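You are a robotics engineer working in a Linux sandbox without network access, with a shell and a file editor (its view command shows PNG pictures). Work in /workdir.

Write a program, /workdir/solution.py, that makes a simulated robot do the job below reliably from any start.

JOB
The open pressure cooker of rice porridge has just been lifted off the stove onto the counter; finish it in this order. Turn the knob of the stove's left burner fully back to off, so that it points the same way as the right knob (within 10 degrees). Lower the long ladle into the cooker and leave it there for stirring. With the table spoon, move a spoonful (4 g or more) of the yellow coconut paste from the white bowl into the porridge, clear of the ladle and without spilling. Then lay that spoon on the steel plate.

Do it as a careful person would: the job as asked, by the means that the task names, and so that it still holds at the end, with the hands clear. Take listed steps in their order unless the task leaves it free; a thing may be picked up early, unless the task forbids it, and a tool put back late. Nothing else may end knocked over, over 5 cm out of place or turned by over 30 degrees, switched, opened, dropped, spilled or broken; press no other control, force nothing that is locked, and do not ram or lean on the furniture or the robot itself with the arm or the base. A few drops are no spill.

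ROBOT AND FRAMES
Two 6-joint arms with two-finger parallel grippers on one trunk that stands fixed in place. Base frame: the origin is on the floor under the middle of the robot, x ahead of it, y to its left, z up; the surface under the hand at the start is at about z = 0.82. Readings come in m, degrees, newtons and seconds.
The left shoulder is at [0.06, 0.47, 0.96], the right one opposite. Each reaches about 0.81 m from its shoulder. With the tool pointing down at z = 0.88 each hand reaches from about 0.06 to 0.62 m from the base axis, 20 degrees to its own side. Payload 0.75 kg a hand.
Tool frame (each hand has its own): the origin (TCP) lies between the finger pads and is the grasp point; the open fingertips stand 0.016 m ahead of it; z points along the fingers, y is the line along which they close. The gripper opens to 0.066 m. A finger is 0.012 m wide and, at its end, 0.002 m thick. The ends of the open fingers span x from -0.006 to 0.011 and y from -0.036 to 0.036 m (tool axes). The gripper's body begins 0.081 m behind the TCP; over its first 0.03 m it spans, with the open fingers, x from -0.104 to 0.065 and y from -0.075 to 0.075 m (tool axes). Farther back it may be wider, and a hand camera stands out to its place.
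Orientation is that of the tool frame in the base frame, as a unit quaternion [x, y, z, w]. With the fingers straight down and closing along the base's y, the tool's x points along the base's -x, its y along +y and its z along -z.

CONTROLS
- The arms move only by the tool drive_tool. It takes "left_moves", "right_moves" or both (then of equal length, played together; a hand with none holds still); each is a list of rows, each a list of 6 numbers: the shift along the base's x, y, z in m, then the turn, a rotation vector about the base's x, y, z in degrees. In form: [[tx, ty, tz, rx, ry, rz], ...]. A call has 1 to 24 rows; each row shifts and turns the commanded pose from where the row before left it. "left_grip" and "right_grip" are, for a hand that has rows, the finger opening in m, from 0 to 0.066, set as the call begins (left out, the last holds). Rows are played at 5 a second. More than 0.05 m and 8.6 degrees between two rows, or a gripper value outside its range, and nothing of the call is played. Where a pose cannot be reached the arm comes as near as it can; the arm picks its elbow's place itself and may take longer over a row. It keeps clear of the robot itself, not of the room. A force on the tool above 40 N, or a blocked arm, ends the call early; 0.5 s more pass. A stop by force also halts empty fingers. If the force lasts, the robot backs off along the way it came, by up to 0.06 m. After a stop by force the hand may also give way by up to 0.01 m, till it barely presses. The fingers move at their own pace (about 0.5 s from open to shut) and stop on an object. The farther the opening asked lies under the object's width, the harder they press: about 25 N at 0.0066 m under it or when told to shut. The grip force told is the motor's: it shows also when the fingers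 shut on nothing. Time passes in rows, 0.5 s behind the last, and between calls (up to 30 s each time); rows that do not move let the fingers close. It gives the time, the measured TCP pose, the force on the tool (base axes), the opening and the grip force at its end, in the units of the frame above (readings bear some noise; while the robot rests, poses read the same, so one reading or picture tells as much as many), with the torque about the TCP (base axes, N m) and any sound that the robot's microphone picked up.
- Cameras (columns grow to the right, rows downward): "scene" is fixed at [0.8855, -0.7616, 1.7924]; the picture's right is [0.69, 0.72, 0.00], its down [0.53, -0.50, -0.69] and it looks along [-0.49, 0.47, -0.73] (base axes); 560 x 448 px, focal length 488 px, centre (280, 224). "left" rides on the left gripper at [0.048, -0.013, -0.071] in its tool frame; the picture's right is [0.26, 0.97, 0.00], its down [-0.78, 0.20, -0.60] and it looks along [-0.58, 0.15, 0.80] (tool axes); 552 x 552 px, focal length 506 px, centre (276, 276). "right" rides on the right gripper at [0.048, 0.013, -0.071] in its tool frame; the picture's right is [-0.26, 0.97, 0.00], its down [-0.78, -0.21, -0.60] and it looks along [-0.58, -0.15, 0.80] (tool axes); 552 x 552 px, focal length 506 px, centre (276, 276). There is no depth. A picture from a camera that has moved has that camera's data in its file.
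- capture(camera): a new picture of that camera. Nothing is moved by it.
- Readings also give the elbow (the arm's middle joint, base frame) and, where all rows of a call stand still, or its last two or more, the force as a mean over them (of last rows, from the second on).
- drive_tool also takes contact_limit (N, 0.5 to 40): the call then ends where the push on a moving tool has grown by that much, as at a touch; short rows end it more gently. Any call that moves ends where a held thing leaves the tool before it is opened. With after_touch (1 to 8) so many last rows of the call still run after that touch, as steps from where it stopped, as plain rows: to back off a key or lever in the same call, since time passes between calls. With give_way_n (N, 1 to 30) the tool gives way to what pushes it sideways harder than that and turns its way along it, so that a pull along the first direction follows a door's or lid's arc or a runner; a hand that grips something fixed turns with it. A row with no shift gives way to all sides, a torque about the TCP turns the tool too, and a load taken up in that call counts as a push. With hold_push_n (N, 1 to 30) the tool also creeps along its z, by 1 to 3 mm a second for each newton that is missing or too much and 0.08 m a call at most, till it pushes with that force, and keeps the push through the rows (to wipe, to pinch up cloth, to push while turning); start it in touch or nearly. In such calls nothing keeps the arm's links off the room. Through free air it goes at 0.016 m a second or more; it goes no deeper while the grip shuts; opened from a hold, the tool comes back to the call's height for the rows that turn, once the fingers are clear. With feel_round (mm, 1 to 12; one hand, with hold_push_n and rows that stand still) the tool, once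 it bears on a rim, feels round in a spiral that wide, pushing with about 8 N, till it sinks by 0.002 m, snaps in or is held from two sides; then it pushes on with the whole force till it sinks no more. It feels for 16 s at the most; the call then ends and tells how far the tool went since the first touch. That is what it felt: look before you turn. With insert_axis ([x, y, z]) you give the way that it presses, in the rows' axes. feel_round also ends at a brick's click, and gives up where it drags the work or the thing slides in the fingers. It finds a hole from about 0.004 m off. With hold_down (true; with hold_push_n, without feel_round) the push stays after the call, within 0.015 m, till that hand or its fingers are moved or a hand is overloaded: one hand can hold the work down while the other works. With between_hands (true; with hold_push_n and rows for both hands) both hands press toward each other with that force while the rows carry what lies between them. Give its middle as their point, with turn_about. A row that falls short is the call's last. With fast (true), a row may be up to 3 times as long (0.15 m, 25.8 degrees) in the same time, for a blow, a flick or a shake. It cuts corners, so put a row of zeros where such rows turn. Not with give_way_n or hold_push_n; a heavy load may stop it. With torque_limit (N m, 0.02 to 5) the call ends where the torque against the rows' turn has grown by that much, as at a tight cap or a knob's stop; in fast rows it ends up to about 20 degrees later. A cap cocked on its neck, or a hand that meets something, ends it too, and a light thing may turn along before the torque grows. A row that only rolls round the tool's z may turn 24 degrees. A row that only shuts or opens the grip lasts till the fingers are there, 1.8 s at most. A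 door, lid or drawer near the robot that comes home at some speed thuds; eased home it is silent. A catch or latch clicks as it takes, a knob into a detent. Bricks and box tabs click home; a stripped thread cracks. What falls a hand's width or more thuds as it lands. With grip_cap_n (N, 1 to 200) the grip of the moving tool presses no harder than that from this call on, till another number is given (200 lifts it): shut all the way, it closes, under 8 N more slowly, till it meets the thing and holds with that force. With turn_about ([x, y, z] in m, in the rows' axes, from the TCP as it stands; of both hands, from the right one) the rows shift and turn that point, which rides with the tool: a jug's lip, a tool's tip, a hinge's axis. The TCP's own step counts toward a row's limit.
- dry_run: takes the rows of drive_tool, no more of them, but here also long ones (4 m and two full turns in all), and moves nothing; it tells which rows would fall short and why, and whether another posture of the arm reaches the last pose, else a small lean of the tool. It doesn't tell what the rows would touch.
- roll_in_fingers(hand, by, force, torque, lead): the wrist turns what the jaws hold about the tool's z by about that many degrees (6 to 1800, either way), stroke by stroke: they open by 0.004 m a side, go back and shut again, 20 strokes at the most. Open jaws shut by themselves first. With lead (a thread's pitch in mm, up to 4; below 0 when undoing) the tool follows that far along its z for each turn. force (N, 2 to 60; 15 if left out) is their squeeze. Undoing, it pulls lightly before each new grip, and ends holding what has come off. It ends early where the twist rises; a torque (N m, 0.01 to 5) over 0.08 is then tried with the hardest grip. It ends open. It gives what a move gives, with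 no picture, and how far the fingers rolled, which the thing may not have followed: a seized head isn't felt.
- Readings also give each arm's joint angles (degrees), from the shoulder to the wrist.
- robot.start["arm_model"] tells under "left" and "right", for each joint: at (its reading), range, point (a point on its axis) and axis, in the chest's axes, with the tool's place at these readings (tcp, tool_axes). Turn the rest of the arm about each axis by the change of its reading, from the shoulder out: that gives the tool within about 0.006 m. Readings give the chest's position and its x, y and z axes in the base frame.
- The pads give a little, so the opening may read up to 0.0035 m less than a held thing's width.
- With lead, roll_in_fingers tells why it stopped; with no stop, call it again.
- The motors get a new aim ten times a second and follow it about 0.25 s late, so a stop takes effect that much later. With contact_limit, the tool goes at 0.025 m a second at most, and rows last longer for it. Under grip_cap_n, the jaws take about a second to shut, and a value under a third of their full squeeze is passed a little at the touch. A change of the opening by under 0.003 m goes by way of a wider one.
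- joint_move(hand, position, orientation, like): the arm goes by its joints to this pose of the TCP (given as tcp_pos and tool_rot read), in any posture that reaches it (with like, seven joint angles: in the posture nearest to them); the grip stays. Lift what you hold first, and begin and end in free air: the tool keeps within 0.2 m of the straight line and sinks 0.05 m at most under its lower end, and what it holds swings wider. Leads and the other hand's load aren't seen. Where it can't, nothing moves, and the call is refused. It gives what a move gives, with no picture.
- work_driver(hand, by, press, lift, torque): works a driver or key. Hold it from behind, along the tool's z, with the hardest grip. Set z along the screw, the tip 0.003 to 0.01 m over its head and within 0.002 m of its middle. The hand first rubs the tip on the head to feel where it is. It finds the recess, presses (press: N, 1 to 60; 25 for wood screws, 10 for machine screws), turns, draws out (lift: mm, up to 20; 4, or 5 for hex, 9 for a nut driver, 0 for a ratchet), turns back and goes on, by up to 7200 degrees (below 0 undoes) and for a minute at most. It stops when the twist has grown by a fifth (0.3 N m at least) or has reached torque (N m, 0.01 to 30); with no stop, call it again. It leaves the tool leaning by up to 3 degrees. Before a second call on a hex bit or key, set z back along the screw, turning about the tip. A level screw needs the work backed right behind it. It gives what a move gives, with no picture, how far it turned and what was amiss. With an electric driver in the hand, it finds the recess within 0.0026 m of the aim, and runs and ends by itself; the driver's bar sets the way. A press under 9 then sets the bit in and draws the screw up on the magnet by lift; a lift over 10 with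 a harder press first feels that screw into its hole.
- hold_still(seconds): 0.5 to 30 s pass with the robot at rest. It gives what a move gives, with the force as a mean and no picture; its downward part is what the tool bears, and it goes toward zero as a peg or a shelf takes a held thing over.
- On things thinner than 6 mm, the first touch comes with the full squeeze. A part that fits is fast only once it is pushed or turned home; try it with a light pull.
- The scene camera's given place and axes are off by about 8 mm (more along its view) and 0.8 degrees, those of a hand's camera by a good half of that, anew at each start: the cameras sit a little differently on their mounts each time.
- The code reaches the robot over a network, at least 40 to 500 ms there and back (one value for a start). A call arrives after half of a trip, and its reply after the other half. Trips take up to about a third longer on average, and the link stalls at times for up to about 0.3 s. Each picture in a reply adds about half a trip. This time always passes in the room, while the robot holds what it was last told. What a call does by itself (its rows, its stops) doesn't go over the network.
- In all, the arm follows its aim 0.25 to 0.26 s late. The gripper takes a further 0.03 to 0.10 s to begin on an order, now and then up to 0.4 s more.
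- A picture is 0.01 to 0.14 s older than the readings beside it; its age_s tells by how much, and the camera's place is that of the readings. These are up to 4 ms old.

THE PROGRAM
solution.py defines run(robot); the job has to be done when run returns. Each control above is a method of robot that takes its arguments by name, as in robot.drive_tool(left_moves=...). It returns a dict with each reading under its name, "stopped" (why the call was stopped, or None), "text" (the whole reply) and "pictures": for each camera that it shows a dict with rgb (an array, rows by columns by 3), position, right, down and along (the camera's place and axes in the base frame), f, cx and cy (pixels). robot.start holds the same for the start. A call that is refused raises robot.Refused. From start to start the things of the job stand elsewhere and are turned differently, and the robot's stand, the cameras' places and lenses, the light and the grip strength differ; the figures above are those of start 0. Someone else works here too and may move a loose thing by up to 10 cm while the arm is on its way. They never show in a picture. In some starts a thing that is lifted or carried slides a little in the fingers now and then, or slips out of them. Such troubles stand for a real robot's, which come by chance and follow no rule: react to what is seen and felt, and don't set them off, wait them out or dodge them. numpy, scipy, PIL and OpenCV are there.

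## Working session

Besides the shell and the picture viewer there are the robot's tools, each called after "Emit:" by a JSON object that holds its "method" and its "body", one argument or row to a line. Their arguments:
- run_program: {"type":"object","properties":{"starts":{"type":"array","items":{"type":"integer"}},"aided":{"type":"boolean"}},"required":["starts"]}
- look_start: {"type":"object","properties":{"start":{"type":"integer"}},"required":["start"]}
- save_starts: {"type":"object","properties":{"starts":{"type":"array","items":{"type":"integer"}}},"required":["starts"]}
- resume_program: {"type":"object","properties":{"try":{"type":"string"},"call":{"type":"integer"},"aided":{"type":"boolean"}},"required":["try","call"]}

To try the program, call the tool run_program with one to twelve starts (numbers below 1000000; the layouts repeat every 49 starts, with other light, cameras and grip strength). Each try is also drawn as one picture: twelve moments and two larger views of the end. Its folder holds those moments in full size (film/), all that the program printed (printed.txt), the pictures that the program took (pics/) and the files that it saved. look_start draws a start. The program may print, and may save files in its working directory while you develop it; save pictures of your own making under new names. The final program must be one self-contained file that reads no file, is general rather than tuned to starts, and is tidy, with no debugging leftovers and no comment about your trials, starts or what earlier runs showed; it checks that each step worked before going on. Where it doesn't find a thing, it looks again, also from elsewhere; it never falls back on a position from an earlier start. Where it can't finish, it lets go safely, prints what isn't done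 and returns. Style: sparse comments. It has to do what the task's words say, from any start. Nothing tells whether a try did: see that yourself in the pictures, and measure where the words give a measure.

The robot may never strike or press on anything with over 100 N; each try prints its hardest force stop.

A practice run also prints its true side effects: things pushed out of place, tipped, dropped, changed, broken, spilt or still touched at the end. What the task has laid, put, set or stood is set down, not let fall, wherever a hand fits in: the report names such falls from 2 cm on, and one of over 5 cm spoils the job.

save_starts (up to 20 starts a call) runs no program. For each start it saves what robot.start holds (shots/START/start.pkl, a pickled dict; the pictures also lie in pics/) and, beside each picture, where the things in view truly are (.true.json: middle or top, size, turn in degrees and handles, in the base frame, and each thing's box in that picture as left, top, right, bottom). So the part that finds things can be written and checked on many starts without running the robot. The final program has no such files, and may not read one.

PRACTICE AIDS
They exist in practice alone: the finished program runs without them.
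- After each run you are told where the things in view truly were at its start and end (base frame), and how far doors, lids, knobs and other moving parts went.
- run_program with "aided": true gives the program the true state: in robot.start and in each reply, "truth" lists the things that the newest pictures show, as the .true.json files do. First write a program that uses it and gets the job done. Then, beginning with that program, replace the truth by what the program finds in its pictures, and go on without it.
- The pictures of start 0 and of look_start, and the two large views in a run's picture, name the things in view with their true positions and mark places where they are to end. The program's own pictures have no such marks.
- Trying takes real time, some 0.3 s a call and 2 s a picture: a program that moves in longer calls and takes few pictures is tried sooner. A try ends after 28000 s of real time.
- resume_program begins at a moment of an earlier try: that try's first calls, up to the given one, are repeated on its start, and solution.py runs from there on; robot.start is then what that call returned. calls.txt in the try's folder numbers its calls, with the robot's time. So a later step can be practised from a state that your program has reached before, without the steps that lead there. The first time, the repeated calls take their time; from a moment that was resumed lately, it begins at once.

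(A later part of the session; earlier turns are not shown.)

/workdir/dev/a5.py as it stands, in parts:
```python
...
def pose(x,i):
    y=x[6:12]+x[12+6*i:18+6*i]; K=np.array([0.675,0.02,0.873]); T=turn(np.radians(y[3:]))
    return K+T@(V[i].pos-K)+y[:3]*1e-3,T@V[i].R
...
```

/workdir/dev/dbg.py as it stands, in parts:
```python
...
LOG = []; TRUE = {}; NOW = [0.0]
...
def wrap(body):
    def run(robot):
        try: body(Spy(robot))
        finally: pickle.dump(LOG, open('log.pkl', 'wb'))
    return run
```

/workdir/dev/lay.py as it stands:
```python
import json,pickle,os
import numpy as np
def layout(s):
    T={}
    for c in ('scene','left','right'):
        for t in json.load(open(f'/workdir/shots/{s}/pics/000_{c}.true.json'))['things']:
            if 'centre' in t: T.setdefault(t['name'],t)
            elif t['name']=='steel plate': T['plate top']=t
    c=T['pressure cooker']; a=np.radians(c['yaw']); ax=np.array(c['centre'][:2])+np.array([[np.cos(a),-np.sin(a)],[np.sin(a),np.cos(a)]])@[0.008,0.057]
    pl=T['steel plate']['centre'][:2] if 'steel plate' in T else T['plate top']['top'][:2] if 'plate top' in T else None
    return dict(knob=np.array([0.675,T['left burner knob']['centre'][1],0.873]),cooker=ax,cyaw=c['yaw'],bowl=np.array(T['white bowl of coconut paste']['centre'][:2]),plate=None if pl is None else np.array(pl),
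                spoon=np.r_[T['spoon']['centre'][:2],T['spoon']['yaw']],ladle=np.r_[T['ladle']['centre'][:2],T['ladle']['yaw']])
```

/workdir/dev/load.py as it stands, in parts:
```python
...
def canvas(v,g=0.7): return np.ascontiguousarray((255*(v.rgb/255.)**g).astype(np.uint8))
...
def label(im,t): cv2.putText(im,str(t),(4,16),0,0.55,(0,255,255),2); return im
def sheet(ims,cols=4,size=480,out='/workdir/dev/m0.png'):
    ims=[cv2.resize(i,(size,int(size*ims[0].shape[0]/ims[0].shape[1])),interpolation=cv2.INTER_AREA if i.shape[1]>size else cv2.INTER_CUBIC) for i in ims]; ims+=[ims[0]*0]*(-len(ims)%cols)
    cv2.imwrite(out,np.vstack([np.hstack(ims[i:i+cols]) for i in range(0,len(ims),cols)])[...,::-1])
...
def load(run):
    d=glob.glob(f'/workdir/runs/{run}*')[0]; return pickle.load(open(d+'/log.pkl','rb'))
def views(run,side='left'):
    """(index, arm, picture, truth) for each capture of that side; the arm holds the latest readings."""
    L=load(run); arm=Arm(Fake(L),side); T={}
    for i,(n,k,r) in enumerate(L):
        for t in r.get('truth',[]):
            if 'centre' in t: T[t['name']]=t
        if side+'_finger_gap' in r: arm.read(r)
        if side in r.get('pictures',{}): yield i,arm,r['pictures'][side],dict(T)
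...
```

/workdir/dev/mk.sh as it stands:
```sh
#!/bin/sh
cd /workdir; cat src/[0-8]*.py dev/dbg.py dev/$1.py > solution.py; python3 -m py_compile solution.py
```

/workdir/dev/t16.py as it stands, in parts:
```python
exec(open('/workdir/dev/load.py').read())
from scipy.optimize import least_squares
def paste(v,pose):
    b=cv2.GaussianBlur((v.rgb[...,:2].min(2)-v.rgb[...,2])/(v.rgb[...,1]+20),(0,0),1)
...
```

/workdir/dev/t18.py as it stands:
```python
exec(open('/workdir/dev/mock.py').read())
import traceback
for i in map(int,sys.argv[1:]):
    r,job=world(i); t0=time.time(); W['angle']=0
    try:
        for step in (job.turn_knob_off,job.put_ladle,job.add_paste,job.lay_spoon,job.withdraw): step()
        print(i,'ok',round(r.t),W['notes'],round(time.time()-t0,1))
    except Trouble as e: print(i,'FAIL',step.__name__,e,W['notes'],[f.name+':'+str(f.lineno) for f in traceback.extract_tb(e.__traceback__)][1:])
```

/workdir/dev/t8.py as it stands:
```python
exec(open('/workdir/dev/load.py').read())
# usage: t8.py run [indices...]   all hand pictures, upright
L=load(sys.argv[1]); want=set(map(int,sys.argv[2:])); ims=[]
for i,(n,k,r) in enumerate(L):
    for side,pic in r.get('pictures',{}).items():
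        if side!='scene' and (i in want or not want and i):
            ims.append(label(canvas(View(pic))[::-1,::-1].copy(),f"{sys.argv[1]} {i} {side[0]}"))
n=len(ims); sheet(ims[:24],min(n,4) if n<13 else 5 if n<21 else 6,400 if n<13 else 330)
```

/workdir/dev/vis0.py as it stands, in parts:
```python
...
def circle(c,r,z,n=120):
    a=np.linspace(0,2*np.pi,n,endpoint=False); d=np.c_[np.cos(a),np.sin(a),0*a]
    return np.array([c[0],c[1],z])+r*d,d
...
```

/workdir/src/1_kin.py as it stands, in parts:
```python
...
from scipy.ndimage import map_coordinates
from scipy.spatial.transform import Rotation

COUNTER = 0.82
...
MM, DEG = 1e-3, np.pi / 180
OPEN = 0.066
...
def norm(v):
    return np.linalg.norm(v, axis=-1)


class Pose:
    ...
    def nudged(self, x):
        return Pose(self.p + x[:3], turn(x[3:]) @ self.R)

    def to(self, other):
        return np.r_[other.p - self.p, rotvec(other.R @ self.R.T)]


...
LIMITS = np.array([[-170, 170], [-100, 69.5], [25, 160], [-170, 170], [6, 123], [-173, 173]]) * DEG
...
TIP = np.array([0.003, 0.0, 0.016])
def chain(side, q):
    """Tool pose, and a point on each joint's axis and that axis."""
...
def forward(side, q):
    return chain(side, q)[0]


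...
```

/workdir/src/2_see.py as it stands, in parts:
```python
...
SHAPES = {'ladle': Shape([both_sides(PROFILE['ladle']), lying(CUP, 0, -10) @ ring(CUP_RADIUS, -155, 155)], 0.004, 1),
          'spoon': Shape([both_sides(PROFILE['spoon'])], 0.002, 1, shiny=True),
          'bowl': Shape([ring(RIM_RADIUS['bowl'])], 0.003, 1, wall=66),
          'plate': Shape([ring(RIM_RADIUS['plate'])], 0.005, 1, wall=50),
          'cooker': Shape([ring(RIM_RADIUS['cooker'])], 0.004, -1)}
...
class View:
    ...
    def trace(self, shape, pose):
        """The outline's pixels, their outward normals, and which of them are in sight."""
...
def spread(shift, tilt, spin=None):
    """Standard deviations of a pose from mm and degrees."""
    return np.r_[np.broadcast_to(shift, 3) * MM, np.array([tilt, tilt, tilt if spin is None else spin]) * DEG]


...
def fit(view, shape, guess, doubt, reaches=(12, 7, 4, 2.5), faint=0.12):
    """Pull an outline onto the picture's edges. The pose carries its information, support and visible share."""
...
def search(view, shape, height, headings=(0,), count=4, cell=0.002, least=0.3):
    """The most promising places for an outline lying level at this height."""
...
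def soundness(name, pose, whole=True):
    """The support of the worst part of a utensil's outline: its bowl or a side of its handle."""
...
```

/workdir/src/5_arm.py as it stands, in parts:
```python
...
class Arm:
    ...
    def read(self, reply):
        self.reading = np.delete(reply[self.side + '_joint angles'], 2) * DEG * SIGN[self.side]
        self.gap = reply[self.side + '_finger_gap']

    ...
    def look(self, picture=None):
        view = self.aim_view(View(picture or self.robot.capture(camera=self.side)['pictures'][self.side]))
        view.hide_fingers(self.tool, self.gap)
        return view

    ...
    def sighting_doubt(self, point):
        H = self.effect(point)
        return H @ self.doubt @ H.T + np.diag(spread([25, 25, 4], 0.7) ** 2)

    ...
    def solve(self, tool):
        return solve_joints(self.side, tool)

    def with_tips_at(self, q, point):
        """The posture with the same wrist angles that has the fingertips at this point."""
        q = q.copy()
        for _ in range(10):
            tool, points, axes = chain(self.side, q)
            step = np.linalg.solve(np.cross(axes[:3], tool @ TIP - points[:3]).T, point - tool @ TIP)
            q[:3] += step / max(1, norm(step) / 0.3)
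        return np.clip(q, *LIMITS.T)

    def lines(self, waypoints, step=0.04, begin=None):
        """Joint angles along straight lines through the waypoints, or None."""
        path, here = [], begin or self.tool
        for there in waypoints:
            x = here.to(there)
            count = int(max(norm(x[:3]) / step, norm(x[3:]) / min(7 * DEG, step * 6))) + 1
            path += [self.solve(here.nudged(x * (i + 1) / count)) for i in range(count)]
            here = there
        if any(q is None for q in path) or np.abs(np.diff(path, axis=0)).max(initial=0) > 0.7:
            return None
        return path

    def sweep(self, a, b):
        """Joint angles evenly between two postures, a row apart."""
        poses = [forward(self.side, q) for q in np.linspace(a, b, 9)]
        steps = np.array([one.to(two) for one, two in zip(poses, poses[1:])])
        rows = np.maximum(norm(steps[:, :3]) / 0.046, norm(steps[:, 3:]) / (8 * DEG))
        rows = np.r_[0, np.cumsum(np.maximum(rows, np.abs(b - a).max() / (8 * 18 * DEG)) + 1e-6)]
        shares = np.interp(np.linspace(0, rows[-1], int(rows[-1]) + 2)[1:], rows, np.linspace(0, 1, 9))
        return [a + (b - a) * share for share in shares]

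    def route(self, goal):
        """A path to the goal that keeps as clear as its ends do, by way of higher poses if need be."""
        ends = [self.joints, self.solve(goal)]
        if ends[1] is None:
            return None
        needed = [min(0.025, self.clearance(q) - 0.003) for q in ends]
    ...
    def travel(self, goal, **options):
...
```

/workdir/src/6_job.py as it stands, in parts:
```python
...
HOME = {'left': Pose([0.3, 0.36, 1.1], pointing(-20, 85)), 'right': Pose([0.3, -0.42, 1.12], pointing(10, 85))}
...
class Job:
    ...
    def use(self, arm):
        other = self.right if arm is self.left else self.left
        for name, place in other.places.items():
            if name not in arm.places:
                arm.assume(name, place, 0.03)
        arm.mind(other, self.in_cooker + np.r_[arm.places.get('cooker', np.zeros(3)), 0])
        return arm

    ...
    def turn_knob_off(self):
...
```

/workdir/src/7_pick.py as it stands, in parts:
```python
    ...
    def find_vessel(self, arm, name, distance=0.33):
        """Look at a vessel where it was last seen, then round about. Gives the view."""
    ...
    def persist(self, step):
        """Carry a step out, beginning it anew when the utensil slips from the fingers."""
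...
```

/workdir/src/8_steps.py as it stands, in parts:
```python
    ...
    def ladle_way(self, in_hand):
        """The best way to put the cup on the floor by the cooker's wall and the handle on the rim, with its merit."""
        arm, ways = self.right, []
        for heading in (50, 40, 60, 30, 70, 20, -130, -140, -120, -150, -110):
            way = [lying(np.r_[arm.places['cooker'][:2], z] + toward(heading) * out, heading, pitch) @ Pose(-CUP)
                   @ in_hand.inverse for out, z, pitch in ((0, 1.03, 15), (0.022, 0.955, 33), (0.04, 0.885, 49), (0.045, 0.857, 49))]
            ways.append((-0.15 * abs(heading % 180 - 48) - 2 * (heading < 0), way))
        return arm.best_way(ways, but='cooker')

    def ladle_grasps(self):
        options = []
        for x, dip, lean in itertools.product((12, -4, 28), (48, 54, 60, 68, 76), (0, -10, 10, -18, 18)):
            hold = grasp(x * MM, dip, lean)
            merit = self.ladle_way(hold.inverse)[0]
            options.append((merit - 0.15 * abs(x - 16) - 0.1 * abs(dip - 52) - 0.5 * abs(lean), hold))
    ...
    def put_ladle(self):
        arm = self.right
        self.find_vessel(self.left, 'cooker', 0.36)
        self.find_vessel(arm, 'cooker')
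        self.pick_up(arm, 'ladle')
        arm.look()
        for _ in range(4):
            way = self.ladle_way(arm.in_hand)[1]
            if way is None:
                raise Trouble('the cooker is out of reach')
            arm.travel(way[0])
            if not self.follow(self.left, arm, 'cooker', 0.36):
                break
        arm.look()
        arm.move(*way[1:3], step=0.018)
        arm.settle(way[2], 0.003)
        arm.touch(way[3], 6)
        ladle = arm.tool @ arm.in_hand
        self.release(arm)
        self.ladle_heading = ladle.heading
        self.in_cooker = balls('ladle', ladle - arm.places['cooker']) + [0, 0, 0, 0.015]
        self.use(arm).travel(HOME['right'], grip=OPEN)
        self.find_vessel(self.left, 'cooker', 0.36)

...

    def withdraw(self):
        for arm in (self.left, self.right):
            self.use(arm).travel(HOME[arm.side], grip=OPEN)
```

```bash
cd /workdir; python3 - <<'E'
p='src/5_arm.py'; s=open(p).read()
old=s[s.index("    def with_tips_at(self, q, point):"):s.index("    def sweep(self, a, b):")]
new='''    def with_tips_at(self, q, point):
        """The posture with the same wrist angles that has the fingertips at this point."""
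        q = q.copy()
        for _ in range(10):
            tool, points, axes = chain(self.side, q)
            step = np.linalg.solve(np.cross(axes[:3], tool @ TIP - points[:3]).T, point - tool @ TIP)
            q[:3] += step / max(1, norm(step) / 0.3)
        return np.clip(q, *LIMITS.T)

    def nearest(self, q, goal):
        """The posture near q that comes closest to a pose just out of range, or None."""
        def miss(q):
            return forward(self.side, q).to(goal) / spread(1, 2)

        found = least_squares(miss, np.clip(q, *(LIMITS + [1e-6, -1e-6]).T), bounds=LIMITS.T, max_nfev=20)
        return found.x if norm(found.fun) < 4 else None

    def lines(self, waypoints, step=0.04, begin=None):
        """Joint angles along straight lines through the waypoints, or None. From a given beginning they are exact."""
        path, here = [self.solve(begin) if begin else self.joints], begin or self.tool
        for there in waypoints:
            x = here.to(there)
            count = int(max(norm(x[:3]) / step, norm(x[3:]) / min(7 * DEG, step * 6))) + 1
            for i in range(count):
                tool = here.nudged(x * (i + 1) / count)
                q = self.solve(tool)
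                if q is None or np.abs(q - path[-1]).max() > 0.7:
                    q = None if begin else self.nearest(path[-1], tool)
                    if q is None:
                        return None
                path.append(q)
            here = there
        return path[1:]

'''
s=s.replace(old,new); open(p,'w').write(s)
p='src/1_kin.py'; s=open(p).read()
s=s.replace("from scipy.spatial","from scipy.optimize import least_squares\nfrom scipy.spatial");open(p,'w').write(s)
p='src/8_steps.py'; s=open(p).read()
s=s.replace("""        self.find_vessel(self.left, 'cooker', 0.36)
        self.find_vessel(arm, 'cooker')
""","""        self.find_vessel(self.left, 'cooker', 0.36)
        self.park(self.left)
        self.find_vessel(arm, 'cooker')
""")
s=s.replace("        self.use(arm).travel(HOME['right'], grip=OPEN)\n","        self.park(arm)\n")
s=s.replace("""    def withdraw(self):
        for arm in (self.left, self.right):
            self.use(arm).travel(HOME[arm.side], grip=OPEN)
""","""    def withdraw(self):
        for arm in (self.left, self.right):
            self.park(arm)
""")
open(p,'w').write(s)
p='src/6_job.py'; s=open(p).read()
s=s.replace("""        return arm

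    # ---- the knob""","""        return arm

    def park(self, arm):
        if norm(arm.tool.p - HOME[arm.side].p) > 0.03:
            self.use(arm).travel(HOME[arm.side], grip=None if arm.held else OPEN)

    # ---- the knob""")
open(p,'w').write(s)
E
cat > dev/x6.py <<'E'
def state(tag):
    print(f'== {tag} t={NOW[0]} #{len(LOG)-1}')
def body(robot):
    job = Job(robot)
    try:
        job.turn_knob_off(); state('knob')
        for step in (job.put_ladle, job.add_paste, job.lay_spoon):
            job.persist(step); state(step.__name__)
        job.withdraw()
    except Trouble as e:
        import traceback
        print('TROUBLE', e, [f.name for f in traceback.extract_tb(e.__traceback__)][1:])
run = wrap(body)
E
cd dev; python3 t18.py 13 31 2; ./mk.sh x6
```

```text
13 ok 145 ['rel ladle', 'rel spoon', 'rel spoon'] 1.4
31 ok 141 ['rel ladle', 'rel spoon', 'rel spoon'] 1.5
2 ok 134 ['rel ladle', 'rel spoon', 'rel spoon'] 1.3
```

Emit:
{"method": "run_program", "body": {
  "starts": [5,6],
  "aided": true
}}

```text
start 5: the program ran to its end; ended at 119 s after 90 calls; force stops 0; side effects: none; picture: runs/028_start5/film.png
truly, at the start (base frame, m): left burner knob middle [0.666, 0.02, 0.873], turned to 90.0 degrees (shut 0.0, open 180.0); ladle middle [0.298, -0.397, 0.825], turned -89.0 degrees; pressure cooker middle [0.432, -0.177, 0.89], turned 0.0 degrees; spoon middle [0.269, 0.115, 0.829], turned -86.0 degrees; white bowl of coconut paste middle [0.47, 0.13, 0.85], turned -90.0 degrees; steel plate top [0.357, 0.365, 0.821], turned 96.0 degrees; steel plate middle [0.357, 0.365, 0.83], turned 96.0 degrees
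truly, at the end (base frame, m): left burner knob middle [0.666, 0.02, 0.873], turned to -0.0 degrees (shut 0.0, open 180.0); ladle middle [0.395, -0.168, 0.933], turned -132.0 degrees; pressure cooker middle [0.432, -0.177, 0.89], turned 0.0 degrees; spoon middle [0.336, 0.08, 0.829], turned -73.0 degrees; white bowl of coconut paste middle [0.47, 0.13, 0.85], turned -90.0 degrees; steel plate top [0.357, 0.365, 0.821], turned 96.0 degrees; steel plate middle [0.357, 0.365, 0.83], turned 96.0 degrees; pressure weight middle [0.735, 0.265, 0.837], turned -90.0 degrees; steel bowl middle [0.585, 0.51, 0.845], turned -90.0 degrees
truly, parts that move: left burner knob turns from 0 (shut) to 180 (open) degrees: 90 at the start, -0 to 90 on the way, -0 at the end; lighter button slides from 0 (shut) to 14 (open) mm: -0 at the start, -0 to -0 on the way, -0 at the end; right burner knob turns from 0 (shut) to 180 (open) degrees: 0 at the start, 0 to 0 on the way, 0 at the end
   !! t=10.4 call 5 ['heard: click']
== knob t=12.8 #8
 ladle t=21.3 #15 [-0.4  7.2  8. ] 1.6 s0.98/0.91 share 1.00 tilt [-0.1 -0.1]
 ladle t=24.9 #17 [0.  6.  1.4] 1.0 s0.95/0.87 share 0.67 tilt [ 0.7 -0.4]
 ladle t=28.9 #20 [1.9 4.9 1.1] 0.3 s0.65/0.49 share 0.54 tilt [ 0.7 -1.2]
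== put_ladle t=53.6 #39
 spoon t=60.5 #45 [-4.  -0.3  5. ] 0.4 s0.93/0.83 share 1.00 tilt [0.1 0.2]
 spoon t=63.3 #47 [-3.5  0.3  3.7] 0.4 s0.86/0.69 share 1.00 tilt [0.  0.5]
 spoon t=67.6 #50 None
 spoon t=71.3 #53 None
 spoon t=73.3 #55 None
 spoon t=75.8 #57 [-4.4 -3.4 -5. ] -1.6 s0.71/0.53 share 0.68 tilt [ 0.4 -0.3]
 spoon t=79.0 #59 None
 spoon t=82.2 #62 [-5.6 -3.1 -1.5] -2.4 s0.79/0.51 share 1.00 tilt [ 0.4 -0. ]
 spoon t=85.1 #64 None
 spoon t=88.4 #67 None
 spoon t=90.7 #69 [-5.6 -1.9 -0.7] -2.1 s0.72/0.51 share 1.00 tilt [ 0.5 -0.1]
 spoon t=93.9 #71 None
 spoon t=97.1 #74 None
 spoon t=99.5 #76 None
 spoon t=102.4 #78 [-4.6 -1.8 -4.6] -1.3 s0.74/0.63 share 0.67 tilt [ 0.4 -0.3]
 spoon t=105.7 #80 None
 spoon t=108.9 #83 None
 spoon t=111.3 #85 None
 spoon t=114.0 #87 [-4.6 -1.8 -4.8] -1.4 s0.71/0.60 share 0.66 tilt [ 0.4 -0.3]
 spoon t=117.1 #89 None
TROUBLE the spoon cannot be picked up ['persist', 'add_paste', 'pick_up']

start 6: the program ran to its end; ended at 75 s after 51 calls; force stops 0; side effects: none; picture: runs/028_start6/film.png
truly, at the start (base frame, m): left burner knob middle [0.666, 0.02, 0.873], turned to 90.0 degrees (shut 0.0, open 180.0); ladle middle [0.298, -0.397, 0.825], turned -89.0 degrees; pressure cooker middle [0.432, -0.177, 0.89], turned 0.0 degrees; spoon middle [0.253, 0.091, 0.829], turned -83.0 degrees; white bowl of coconut paste middle [0.451, 0.116, 0.85], turned 11.0 degrees; steel plate top [0.329, 0.343, 0.821], turned 6.0 degrees; steel plate middle [0.329, 0.343, 0.83], turned 6.0 degrees
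truly, at the end (base frame, m): left burner knob middle [0.666, 0.02, 0.873], turned to -0.0 degrees (shut 0.0, open 180.0); ladle middle [0.396, -0.167, 0.933], turned -131.0 degrees; pressure cooker middle [0.432, -0.177, 0.89], turned 0.0 degrees; spoon middle [0.253, 0.091, 0.829], turned -83.0 degrees; white bowl of coconut paste middle [0.451, 0.116, 0.85], turned 11.0 degrees; steel plate top [0.329, 0.343, 0.821], turned 6.0 degrees
truly, parts that move: left burner knob turns from 0 (shut) to 180 (open) degrees: 90 at the start, -0 to 90 on the way, -0 at the end; lighter button slides from 0 (shut) to 14 (open) mm: -0 at the start, -0 to -0 on the way, -0 at the end; right burner knob turns from 0 (shut) to 180 (open) degrees: 0 at the start, 0 to 0 on the way, 0 at the end
   !! t=11.1 call 5 ['heard: click']
== knob t=14.3 #8
 ladle t=23.6 #15 [-3.6  3.1  7. ] 0.5 s0.99/0.98 share 1.00 tilt [-0.3  0. ]
 ladle t=27.2 #17 [-3.1  3.3  2.2] 0.5 s0.99/0.98 share 0.74 tilt [0.3 0.1]
 ladle t=32.0 #20 [1.  4.5 2.2] 0.6 s0.75/0.64 share 0.58 tilt [ 0.6 -0.3]
TROUBLE the cooker is not to be seen ['persist', 'put_ladle', 'find_vessel']
```

View /workdir/runs/028_start5/film.png

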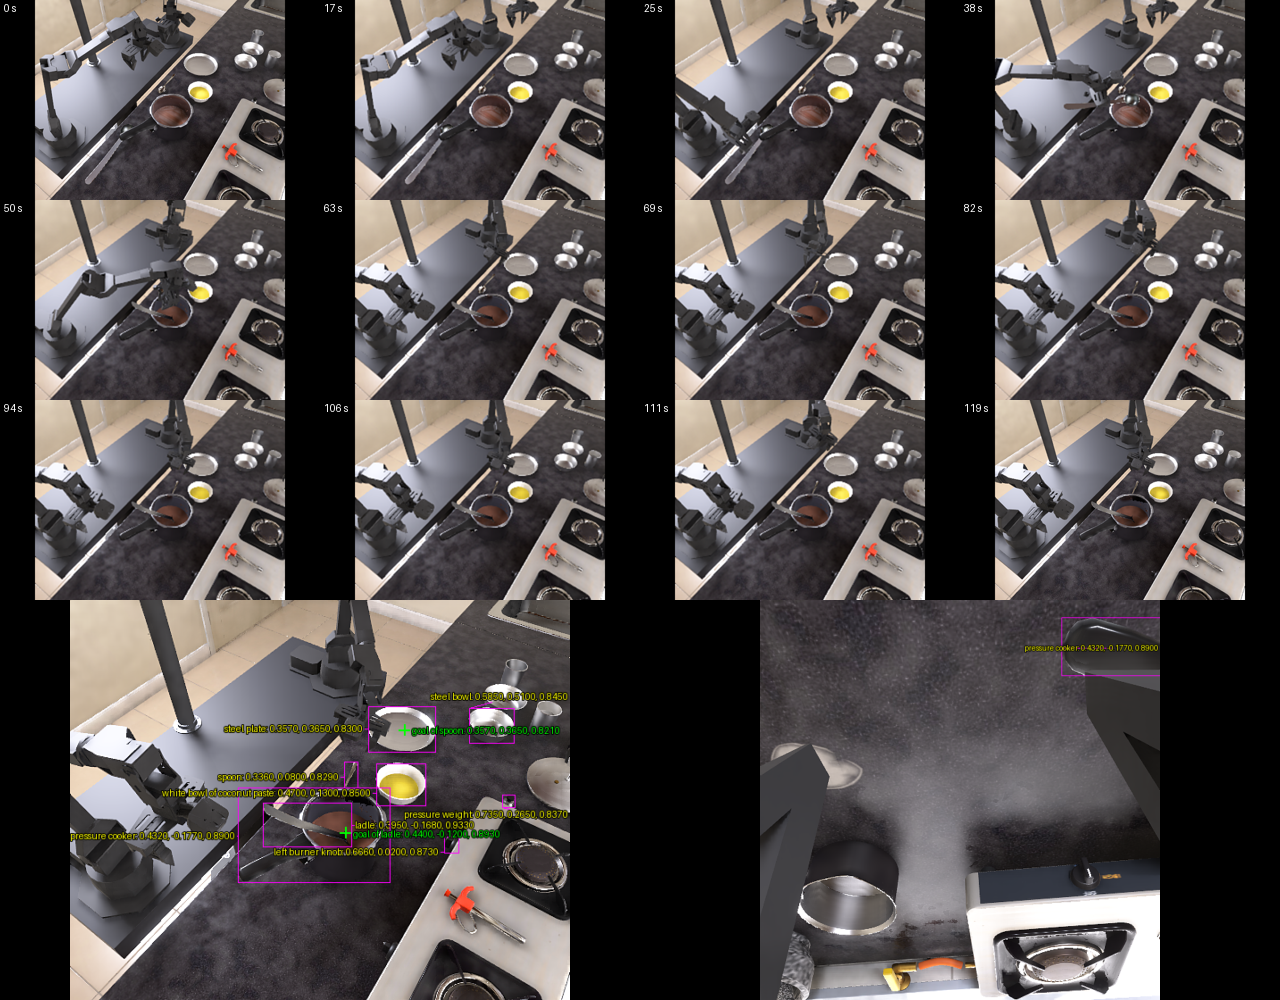

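```bash
cd /workdir/dev; python3 t8.py 028_start5 45 47 50 53 55 57 59 62 64 76 78 80
```

```text
(no output)
```

View /workdir/dev/m0.png

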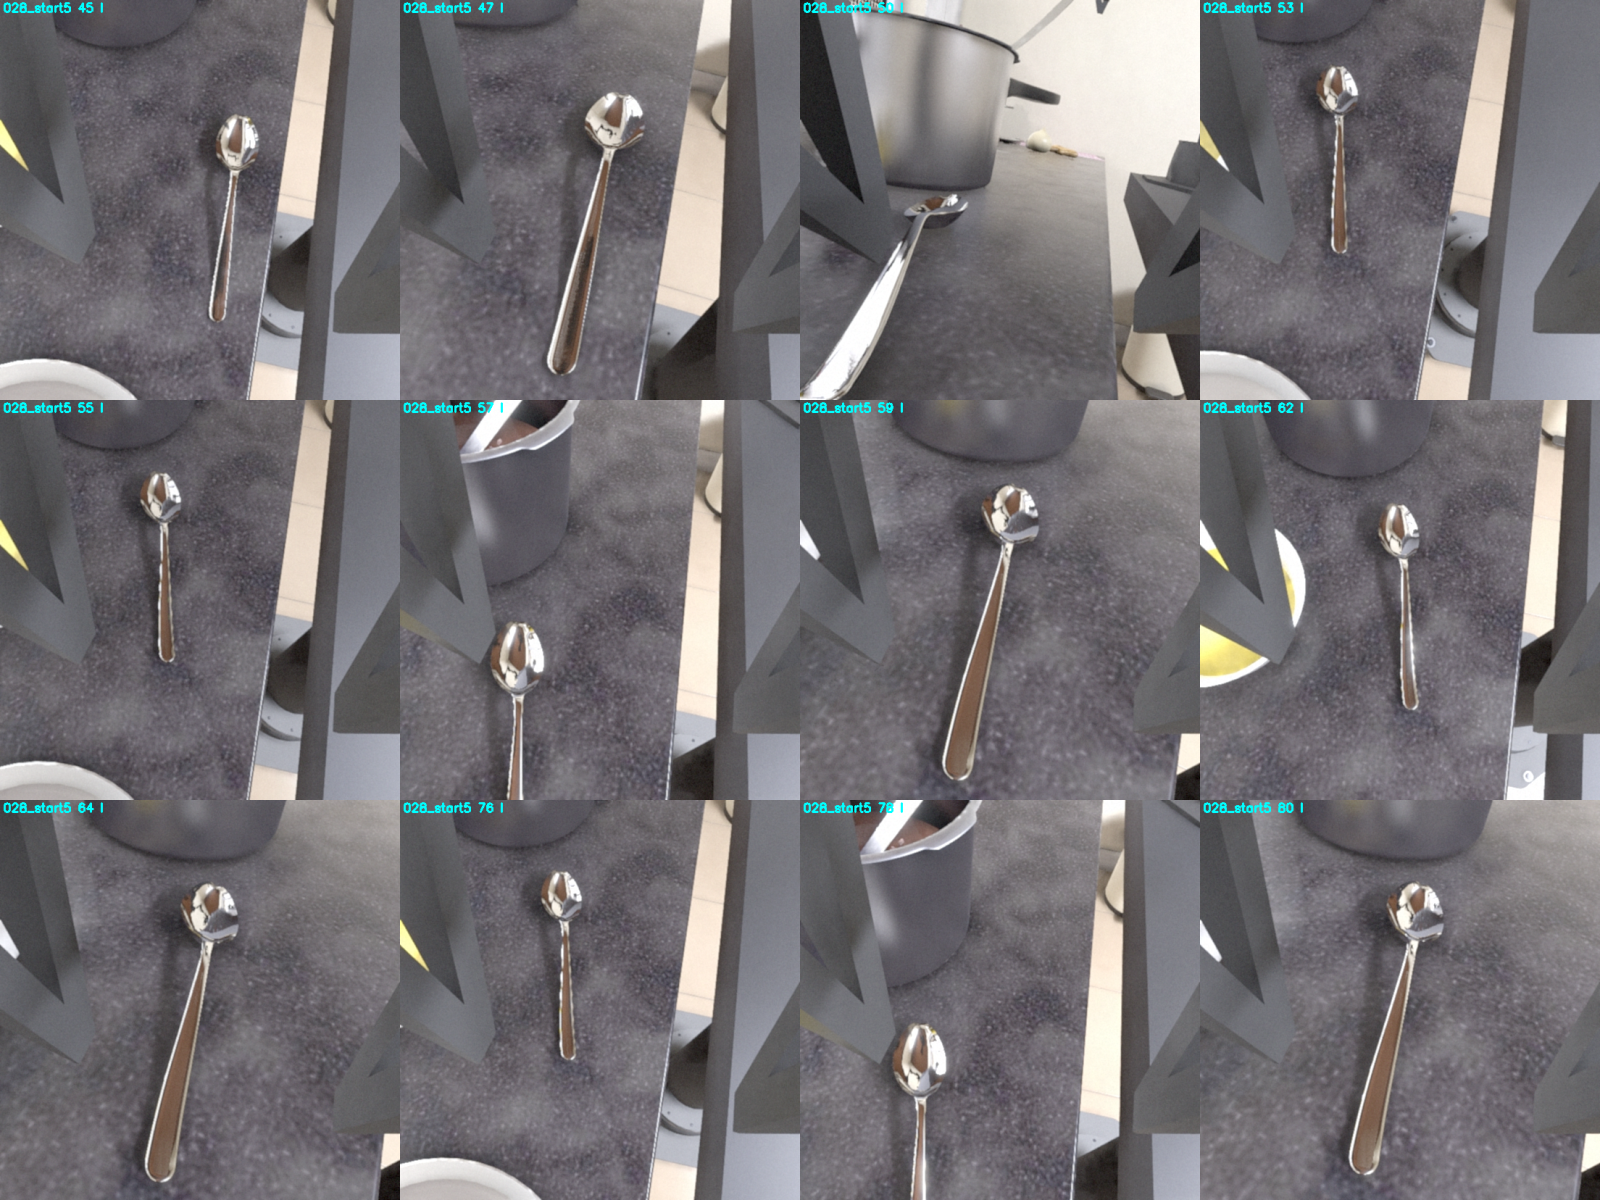

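```bash
cd /workdir/dev; cat t13.py; cat > t20.py <<'E'
exec(open('/workdir/dev/load.py').read())
run=sys.argv[1]; name=sys.argv[2]; want=set(map(int,sys.argv[3:])); ims=[]
for i,arm,pic,T in views(run,'left' if name=='spoon' else 'right'):
    if i not in want: continue
    v=arm.look(pic); doubt=arm.sighting_doubt(v.pose@[0,0,.25])+np.diag(spread(0,0,6)**2)
    G=search(v,SHAPES[name],COUNTER,range(0,360,3),5,least=.6)
    F=[]
    for g in G:
        reach=max(.004*v.f/norm(g@[.03,0,0]-v.pose.p),5)
        F.append(fit(v,SHAPES[name],g,doubt,(reach,.6*reach,max(.3*reach,3),2.5)))
    print(i,[(f'{p.support:.2f}/{soundness(name,p):.2f}',round(p.heading)) for p in F])
    p=max(F,key=lambda p:p.support+soundness(name,p))
    uv,n,seen=v.trace(SHAPES[name],p); c=uv[seen].mean(0); h=np.ptp(uv[seen],axis=0).max()/2+15
    k=500/(2*h); M=np.array([[k,0,250-k*c[0]],[0,k,250-k*c[1]]])
    im=cv2.warpAffine(canvas(v),M,(500,500),flags=cv2.INTER_CUBIC)
    for q,a,s in zip(uv@M[:,:2].T+M[:,2],p.agree,seen): cv2.circle(im,tuple(np.int32(q).tolist()),1,(0,255,0) if a else (255,0,0) if s else (0,0,255),-1)
    ims.append(label(im[::-1,::-1].copy(),i))
sheet(ims,min(4,len(ims)),500)
E
python3 t20.py 028_start5 spoon 45 47 53 55 59 62 64 80
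```

```text
exec(open('/workdir/dev/load.py').read())
run,side,name,idx=sys.argv[1:5]
for n,(i,arm,pic,T) in enumerate(views(run,side)):
    v=arm.look(pic); arm.survey(v,*(('cooker','bowl') if side=='right' else ('bowl','plate','knob')))
    if i!=int(idx): continue
    t=T[name]; h=t['yaw']+(180 if name=='ladle' else 0); D=arm.sighting_doubt(v.pose@[0,0,0.3])+np.diag(spread(0,0,6)**2)
    im=canvas(v)
    for g in search(v,SHAPES[name],COUNTER,range(0,360,3),5,least=0.6):
        reach = max(0.004 * v.f / norm(g.p - v.pose.p), 5)
        p=fit(v,SHAPES[name],g,D,(reach, 0.6 * reach, max(0.3 * reach, 3), 2.5))
        print((g.p-np.r_[t['centre'][:2],COUNTER])*1e3,round(g.heading),h,(p.p-np.r_[t['centre'][:2],COUNTER])*1e3,round(p.support,2),round(soundness(name,p),2))
        draw(im,v,SHAPES[name],p)
    cv2.imwrite('m0.png',im[::-1,::-1,::-1])
45 [('0.91/0.77', -89), ('0.58/0.16', -89), ('0.37/0.08', 86), ('0.82/0.55', -89), ('0.40/0.03', 92)]
47 [('0.87/0.69', -89), ('0.52/0.00', 88), ('0.41/0.00', 88), ('0.47/0.00', 88), ('0.12/0.03', 98)]
53 [('0.75/0.44', -78), ('0.74/0.48', -78), ('0.69/0.40', -79), ('0.40/0.00', -93), ('0.29/0.00', 86)]
55 [('0.76/0.45', -78), ('0.58/0.11', -79), ('0.79/0.49', -78), ('0.35/0.04', 98), ('0.09/0.00', -93)]
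59 [('0.71/0.32', -79), ('0.44/0.00', 98), ('0.71/0.36', -79), ('0.40/0.00', 98), ('0.45/0.00', 99)]
62 [('0.77/0.48', -78), ('0.79/0.48', -79), ('0.64/0.20', -79), ('0.18/0.03', 100), ('0.36/0.00', 96)]
64 [('0.70/0.32', -79), ('0.42/0.00', 98), ('0.64/0.23', -79), ('0.39/0.03', 98), ('0.43/0.00', 98)]
80 [('0.69/0.33', -79), ('0.42/0.00', 98), ('0.67/0.25', -79), ('0.41/0.03', 98), ('0.43/0.00', 98)]
```

View /workdir/dev/m0.png

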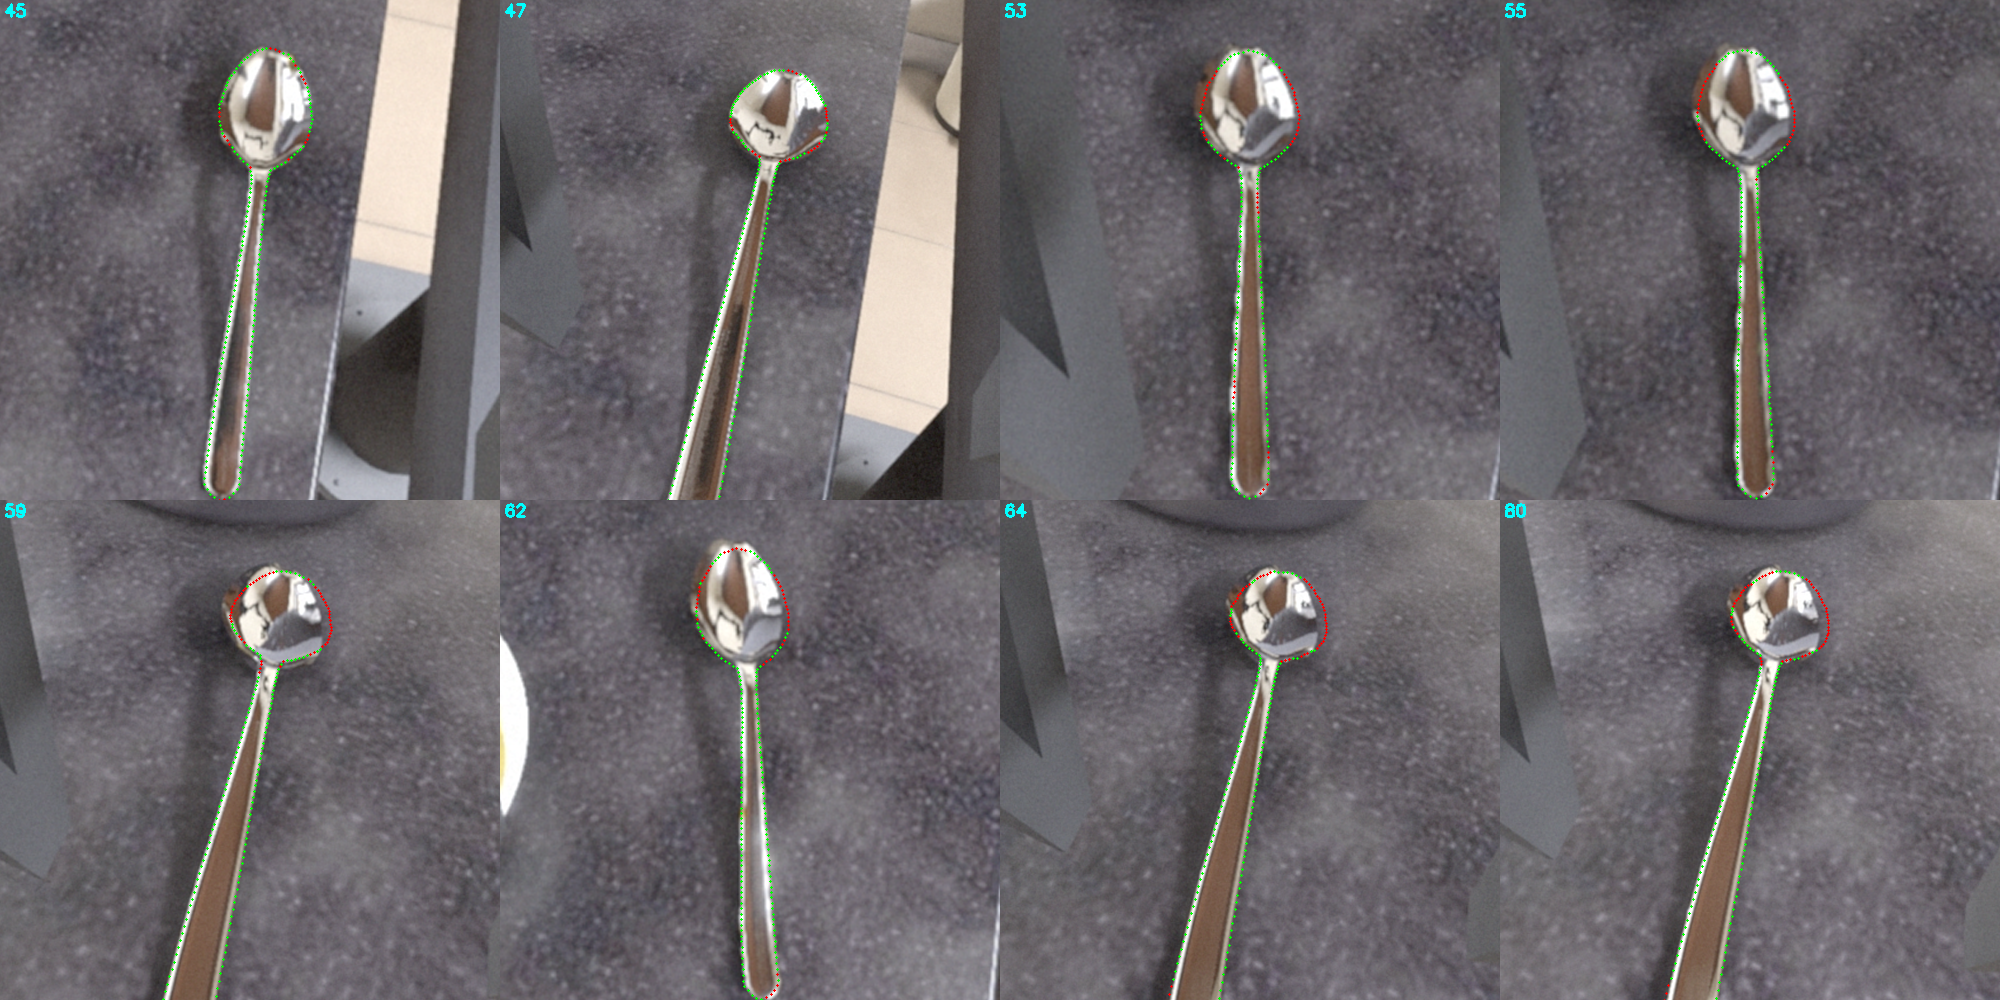

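```bash
cd /workdir/dev; python3 - <<'E'
exec(open('/workdir/dev/load.py').read())
L=load('028_start5'); last=None
for i,(n,k,r) in enumerate(L):
    for t in r.get('truth',[]):
        if t['name']=='spoon':
            s={a:b for a,b in t.items() if a not in('box','name')}
            if s!=last: print(i,n,r['t'],s); last=s
for i in (46,47,48,49,50): print(i,L[i][0],L[i][2]['t'],L[i][2].get('left_tcp_pos'),L[i][2].get('left_force'))
E
cat /workdir/runs/028_start6/printed.txt | tail -3; python3 t8.py 028_start6 9 11 24 26 28 30 32 34 36 38 40 42 44 46 48 50; cat /workdir/runs/028_start6/calls.txt | cut -c1-70 | sed -n 20,52p
```

```text
0 start 0.0 {'centre': [0.269, 0.115, 0.829], 'size': [0.189, 0.039, 0.018], 'yaw': -86.0, 'tilt': 0, 'foot_top_z': [0.82, 0.838], 'handles': [[0.267, 0.141, 0.828]]}
49 drive_tool 67.6 {'centre': [0.321, 0.089, 0.829], 'size': [0.189, 0.039, 0.018], 'yaw': -76.0, 'tilt': 13, 'foot_top_z': [0.815, 0.843], 'handles': [[0.314, 0.115, 0.829]]}
 ladle t=27.2 #17 [-3.1  3.3  2.2] 0.5 s0.99/0.98 share 0.74 tilt [0.3 0.1]
 ladle t=32.0 #20 [1.  4.5 2.2] 0.6 s0.75/0.64 share 0.58 tilt [ 0.6 -0.3]
TROUBLE the cooker is not to be seen ['persist', 'put_ladle', 'find_vessel']
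20 32.3 s capture
21 33.7 s drive_tool
22 35.2 s drive_tool
23 36.8 s drive_tool
24 38.4 s drive_tool
25 39.9 s drive_tool
26 40.1 s capture
27 43.6 s drive_tool
28 45.8 s drive_tool
29 46.0 s capture
30 46.5 s capture
31 48.7 s drive_tool
32 50.1 s drive_tool
33 51.3 s drive_tool
34 53.0 s drive_tool
35 54.5 s drive_tool
36 56.5 s drive_tool
37 59.2 s drive_tool
38 60.2 s drive_tool
39 60.5 s capture
40 61.9 s drive_tool
41 62.2 s capture
42 64.3 s drive_tool
43 64.5 s capture
44 66.4 s drive_tool
45 66.7 s capture
46 69.4 s drive_tool
47 69.7 s capture
48 72.8 s drive_tool
49 73.0 s capture
50 74.6 s drive_tool
51 74.8 s captureTraceback (most recent call last):
  File "<stdin>", line 7, in <module>
KeyError: 't'
```

```bash
cd /workdir/dev; python3 - <<'E'
exec(open('/workdir/dev/load.py').read())
L=load('028_start5'); last=None
for i,(n,k,r) in enumerate(L):
    for t in r.get('truth',[]):
        if t['name']=='spoon':
            s={a:b for a,b in t.items() if a not in('box','name','size')}
            if s!=last: print(i,n,r.get('t'),s); last=s
for i in (46,47,48,49,50,51): print(i,L[i][0],L[i][2].get('t'),L[i][2].get('left_tcp_pos'),L[i][2].get('left_force'),len(L[i][1].get('left_moves',[])))
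E
python3 t8.py 028_start6 10 13 26 29 30 39 41 43 45 47 49 51
```

```text
0 start 0.0 {'centre': [0.269, 0.115, 0.829], 'yaw': -86.0, 'tilt': 0, 'foot_top_z': [0.82, 0.838], 'handles': [[0.267, 0.141, 0.828]]}
49 drive_tool 67.6 {'centre': [0.321, 0.089, 0.829], 'yaw': -76.0, 'tilt': 13, 'foot_top_z': [0.815, 0.843], 'handles': [[0.314, 0.115, 0.829]]}
50 capture None {'centre': [0.323, 0.089, 0.829], 'yaw': -75.0, 'tilt': 13, 'foot_top_z': [0.815, 0.843], 'handles': [[0.316, 0.115, 0.829]]}
51 drive_tool 68.9 {'centre': [0.336, 0.08, 0.829], 'yaw': -73.0, 'tilt': 17, 'foot_top_z': [0.814, 0.844], 'handles': [[0.328, 0.105, 0.829]]}
46 drive_tool 63.3 [0.2569, 0.2006, 0.9187] [9.7, -12.5, -1.2] 3
47 capture None None None 0
48 drive_tool 66.2 [0.2625, 0.165, 0.9317] [11.4, -10.0, -1.7] 6
49 drive_tool 67.6 [0.2639, 0.1625, 0.867] [3.0, -0.6, 5.0] 4
50 capture None None None 0
51 drive_tool 68.9 [0.2668, 0.1606, 0.9175] [-1.8, 0.7, -9.6] 2
```

View /workdir/dev/m0.png

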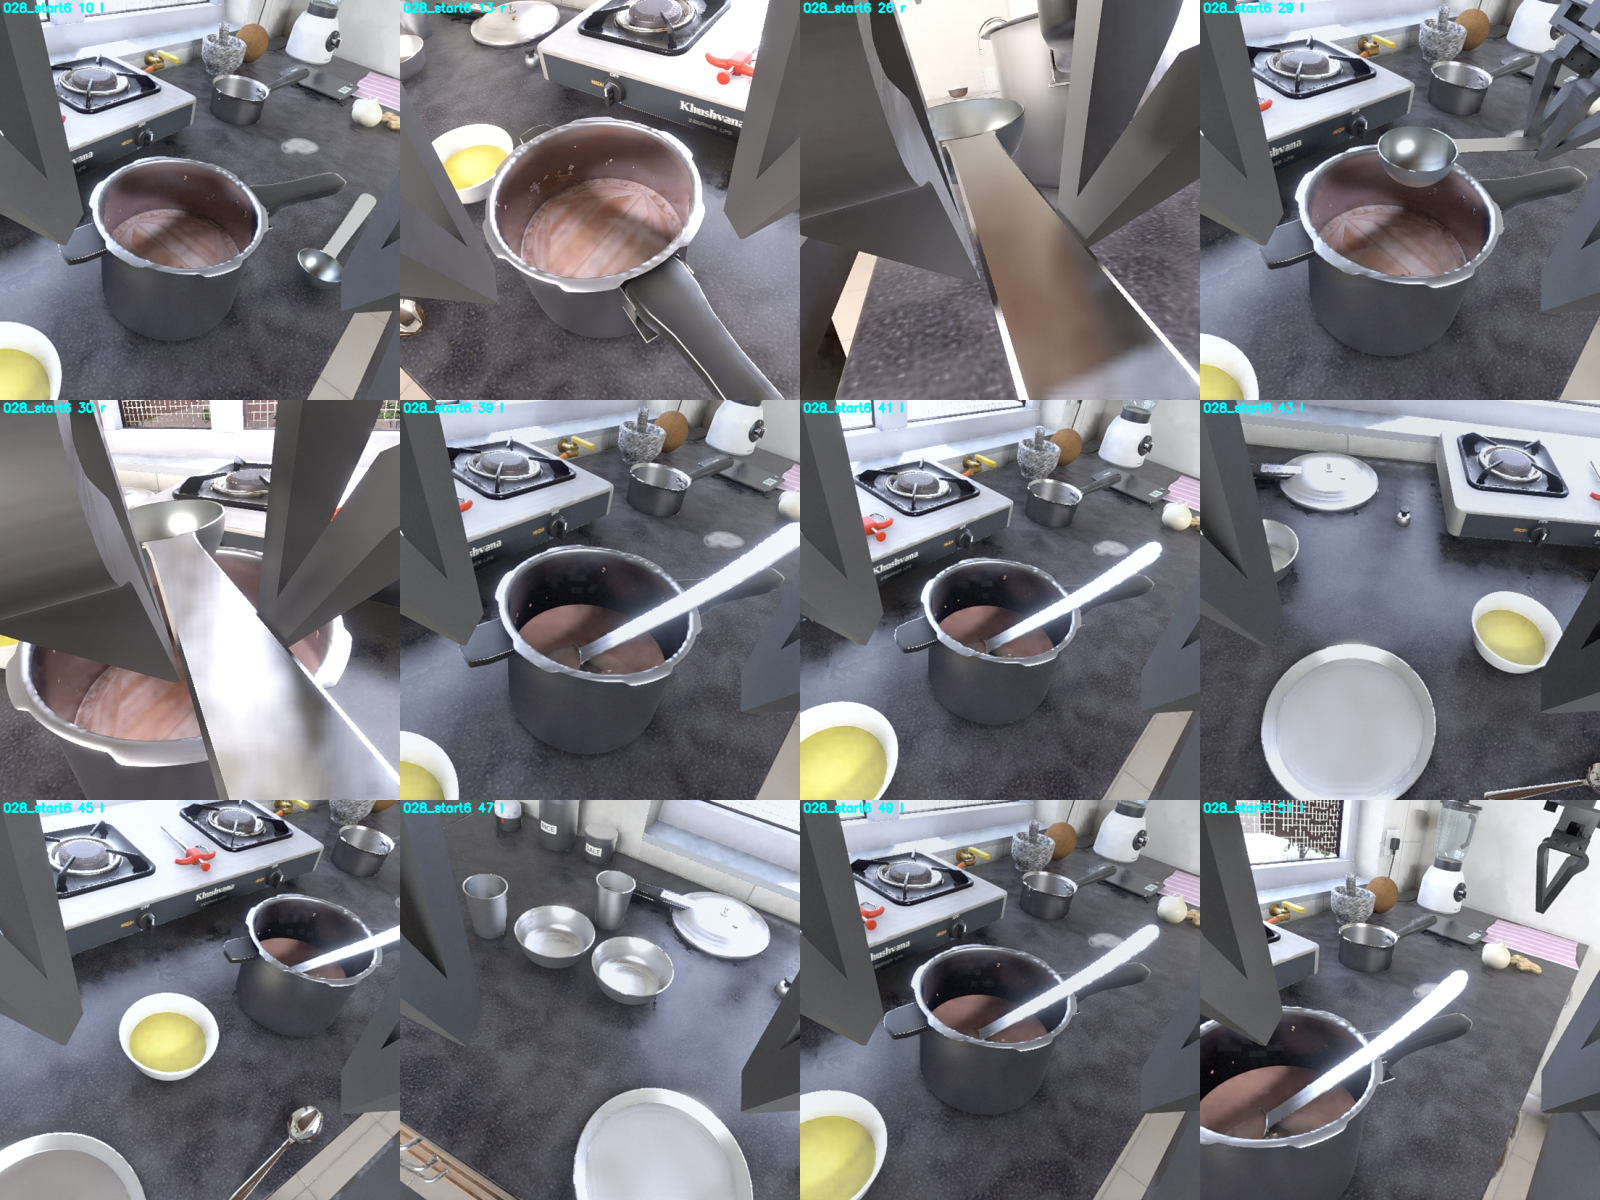

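```bash
cd /workdir/dev; python3 t8.py 027_start5
```

```text
(no output)
```

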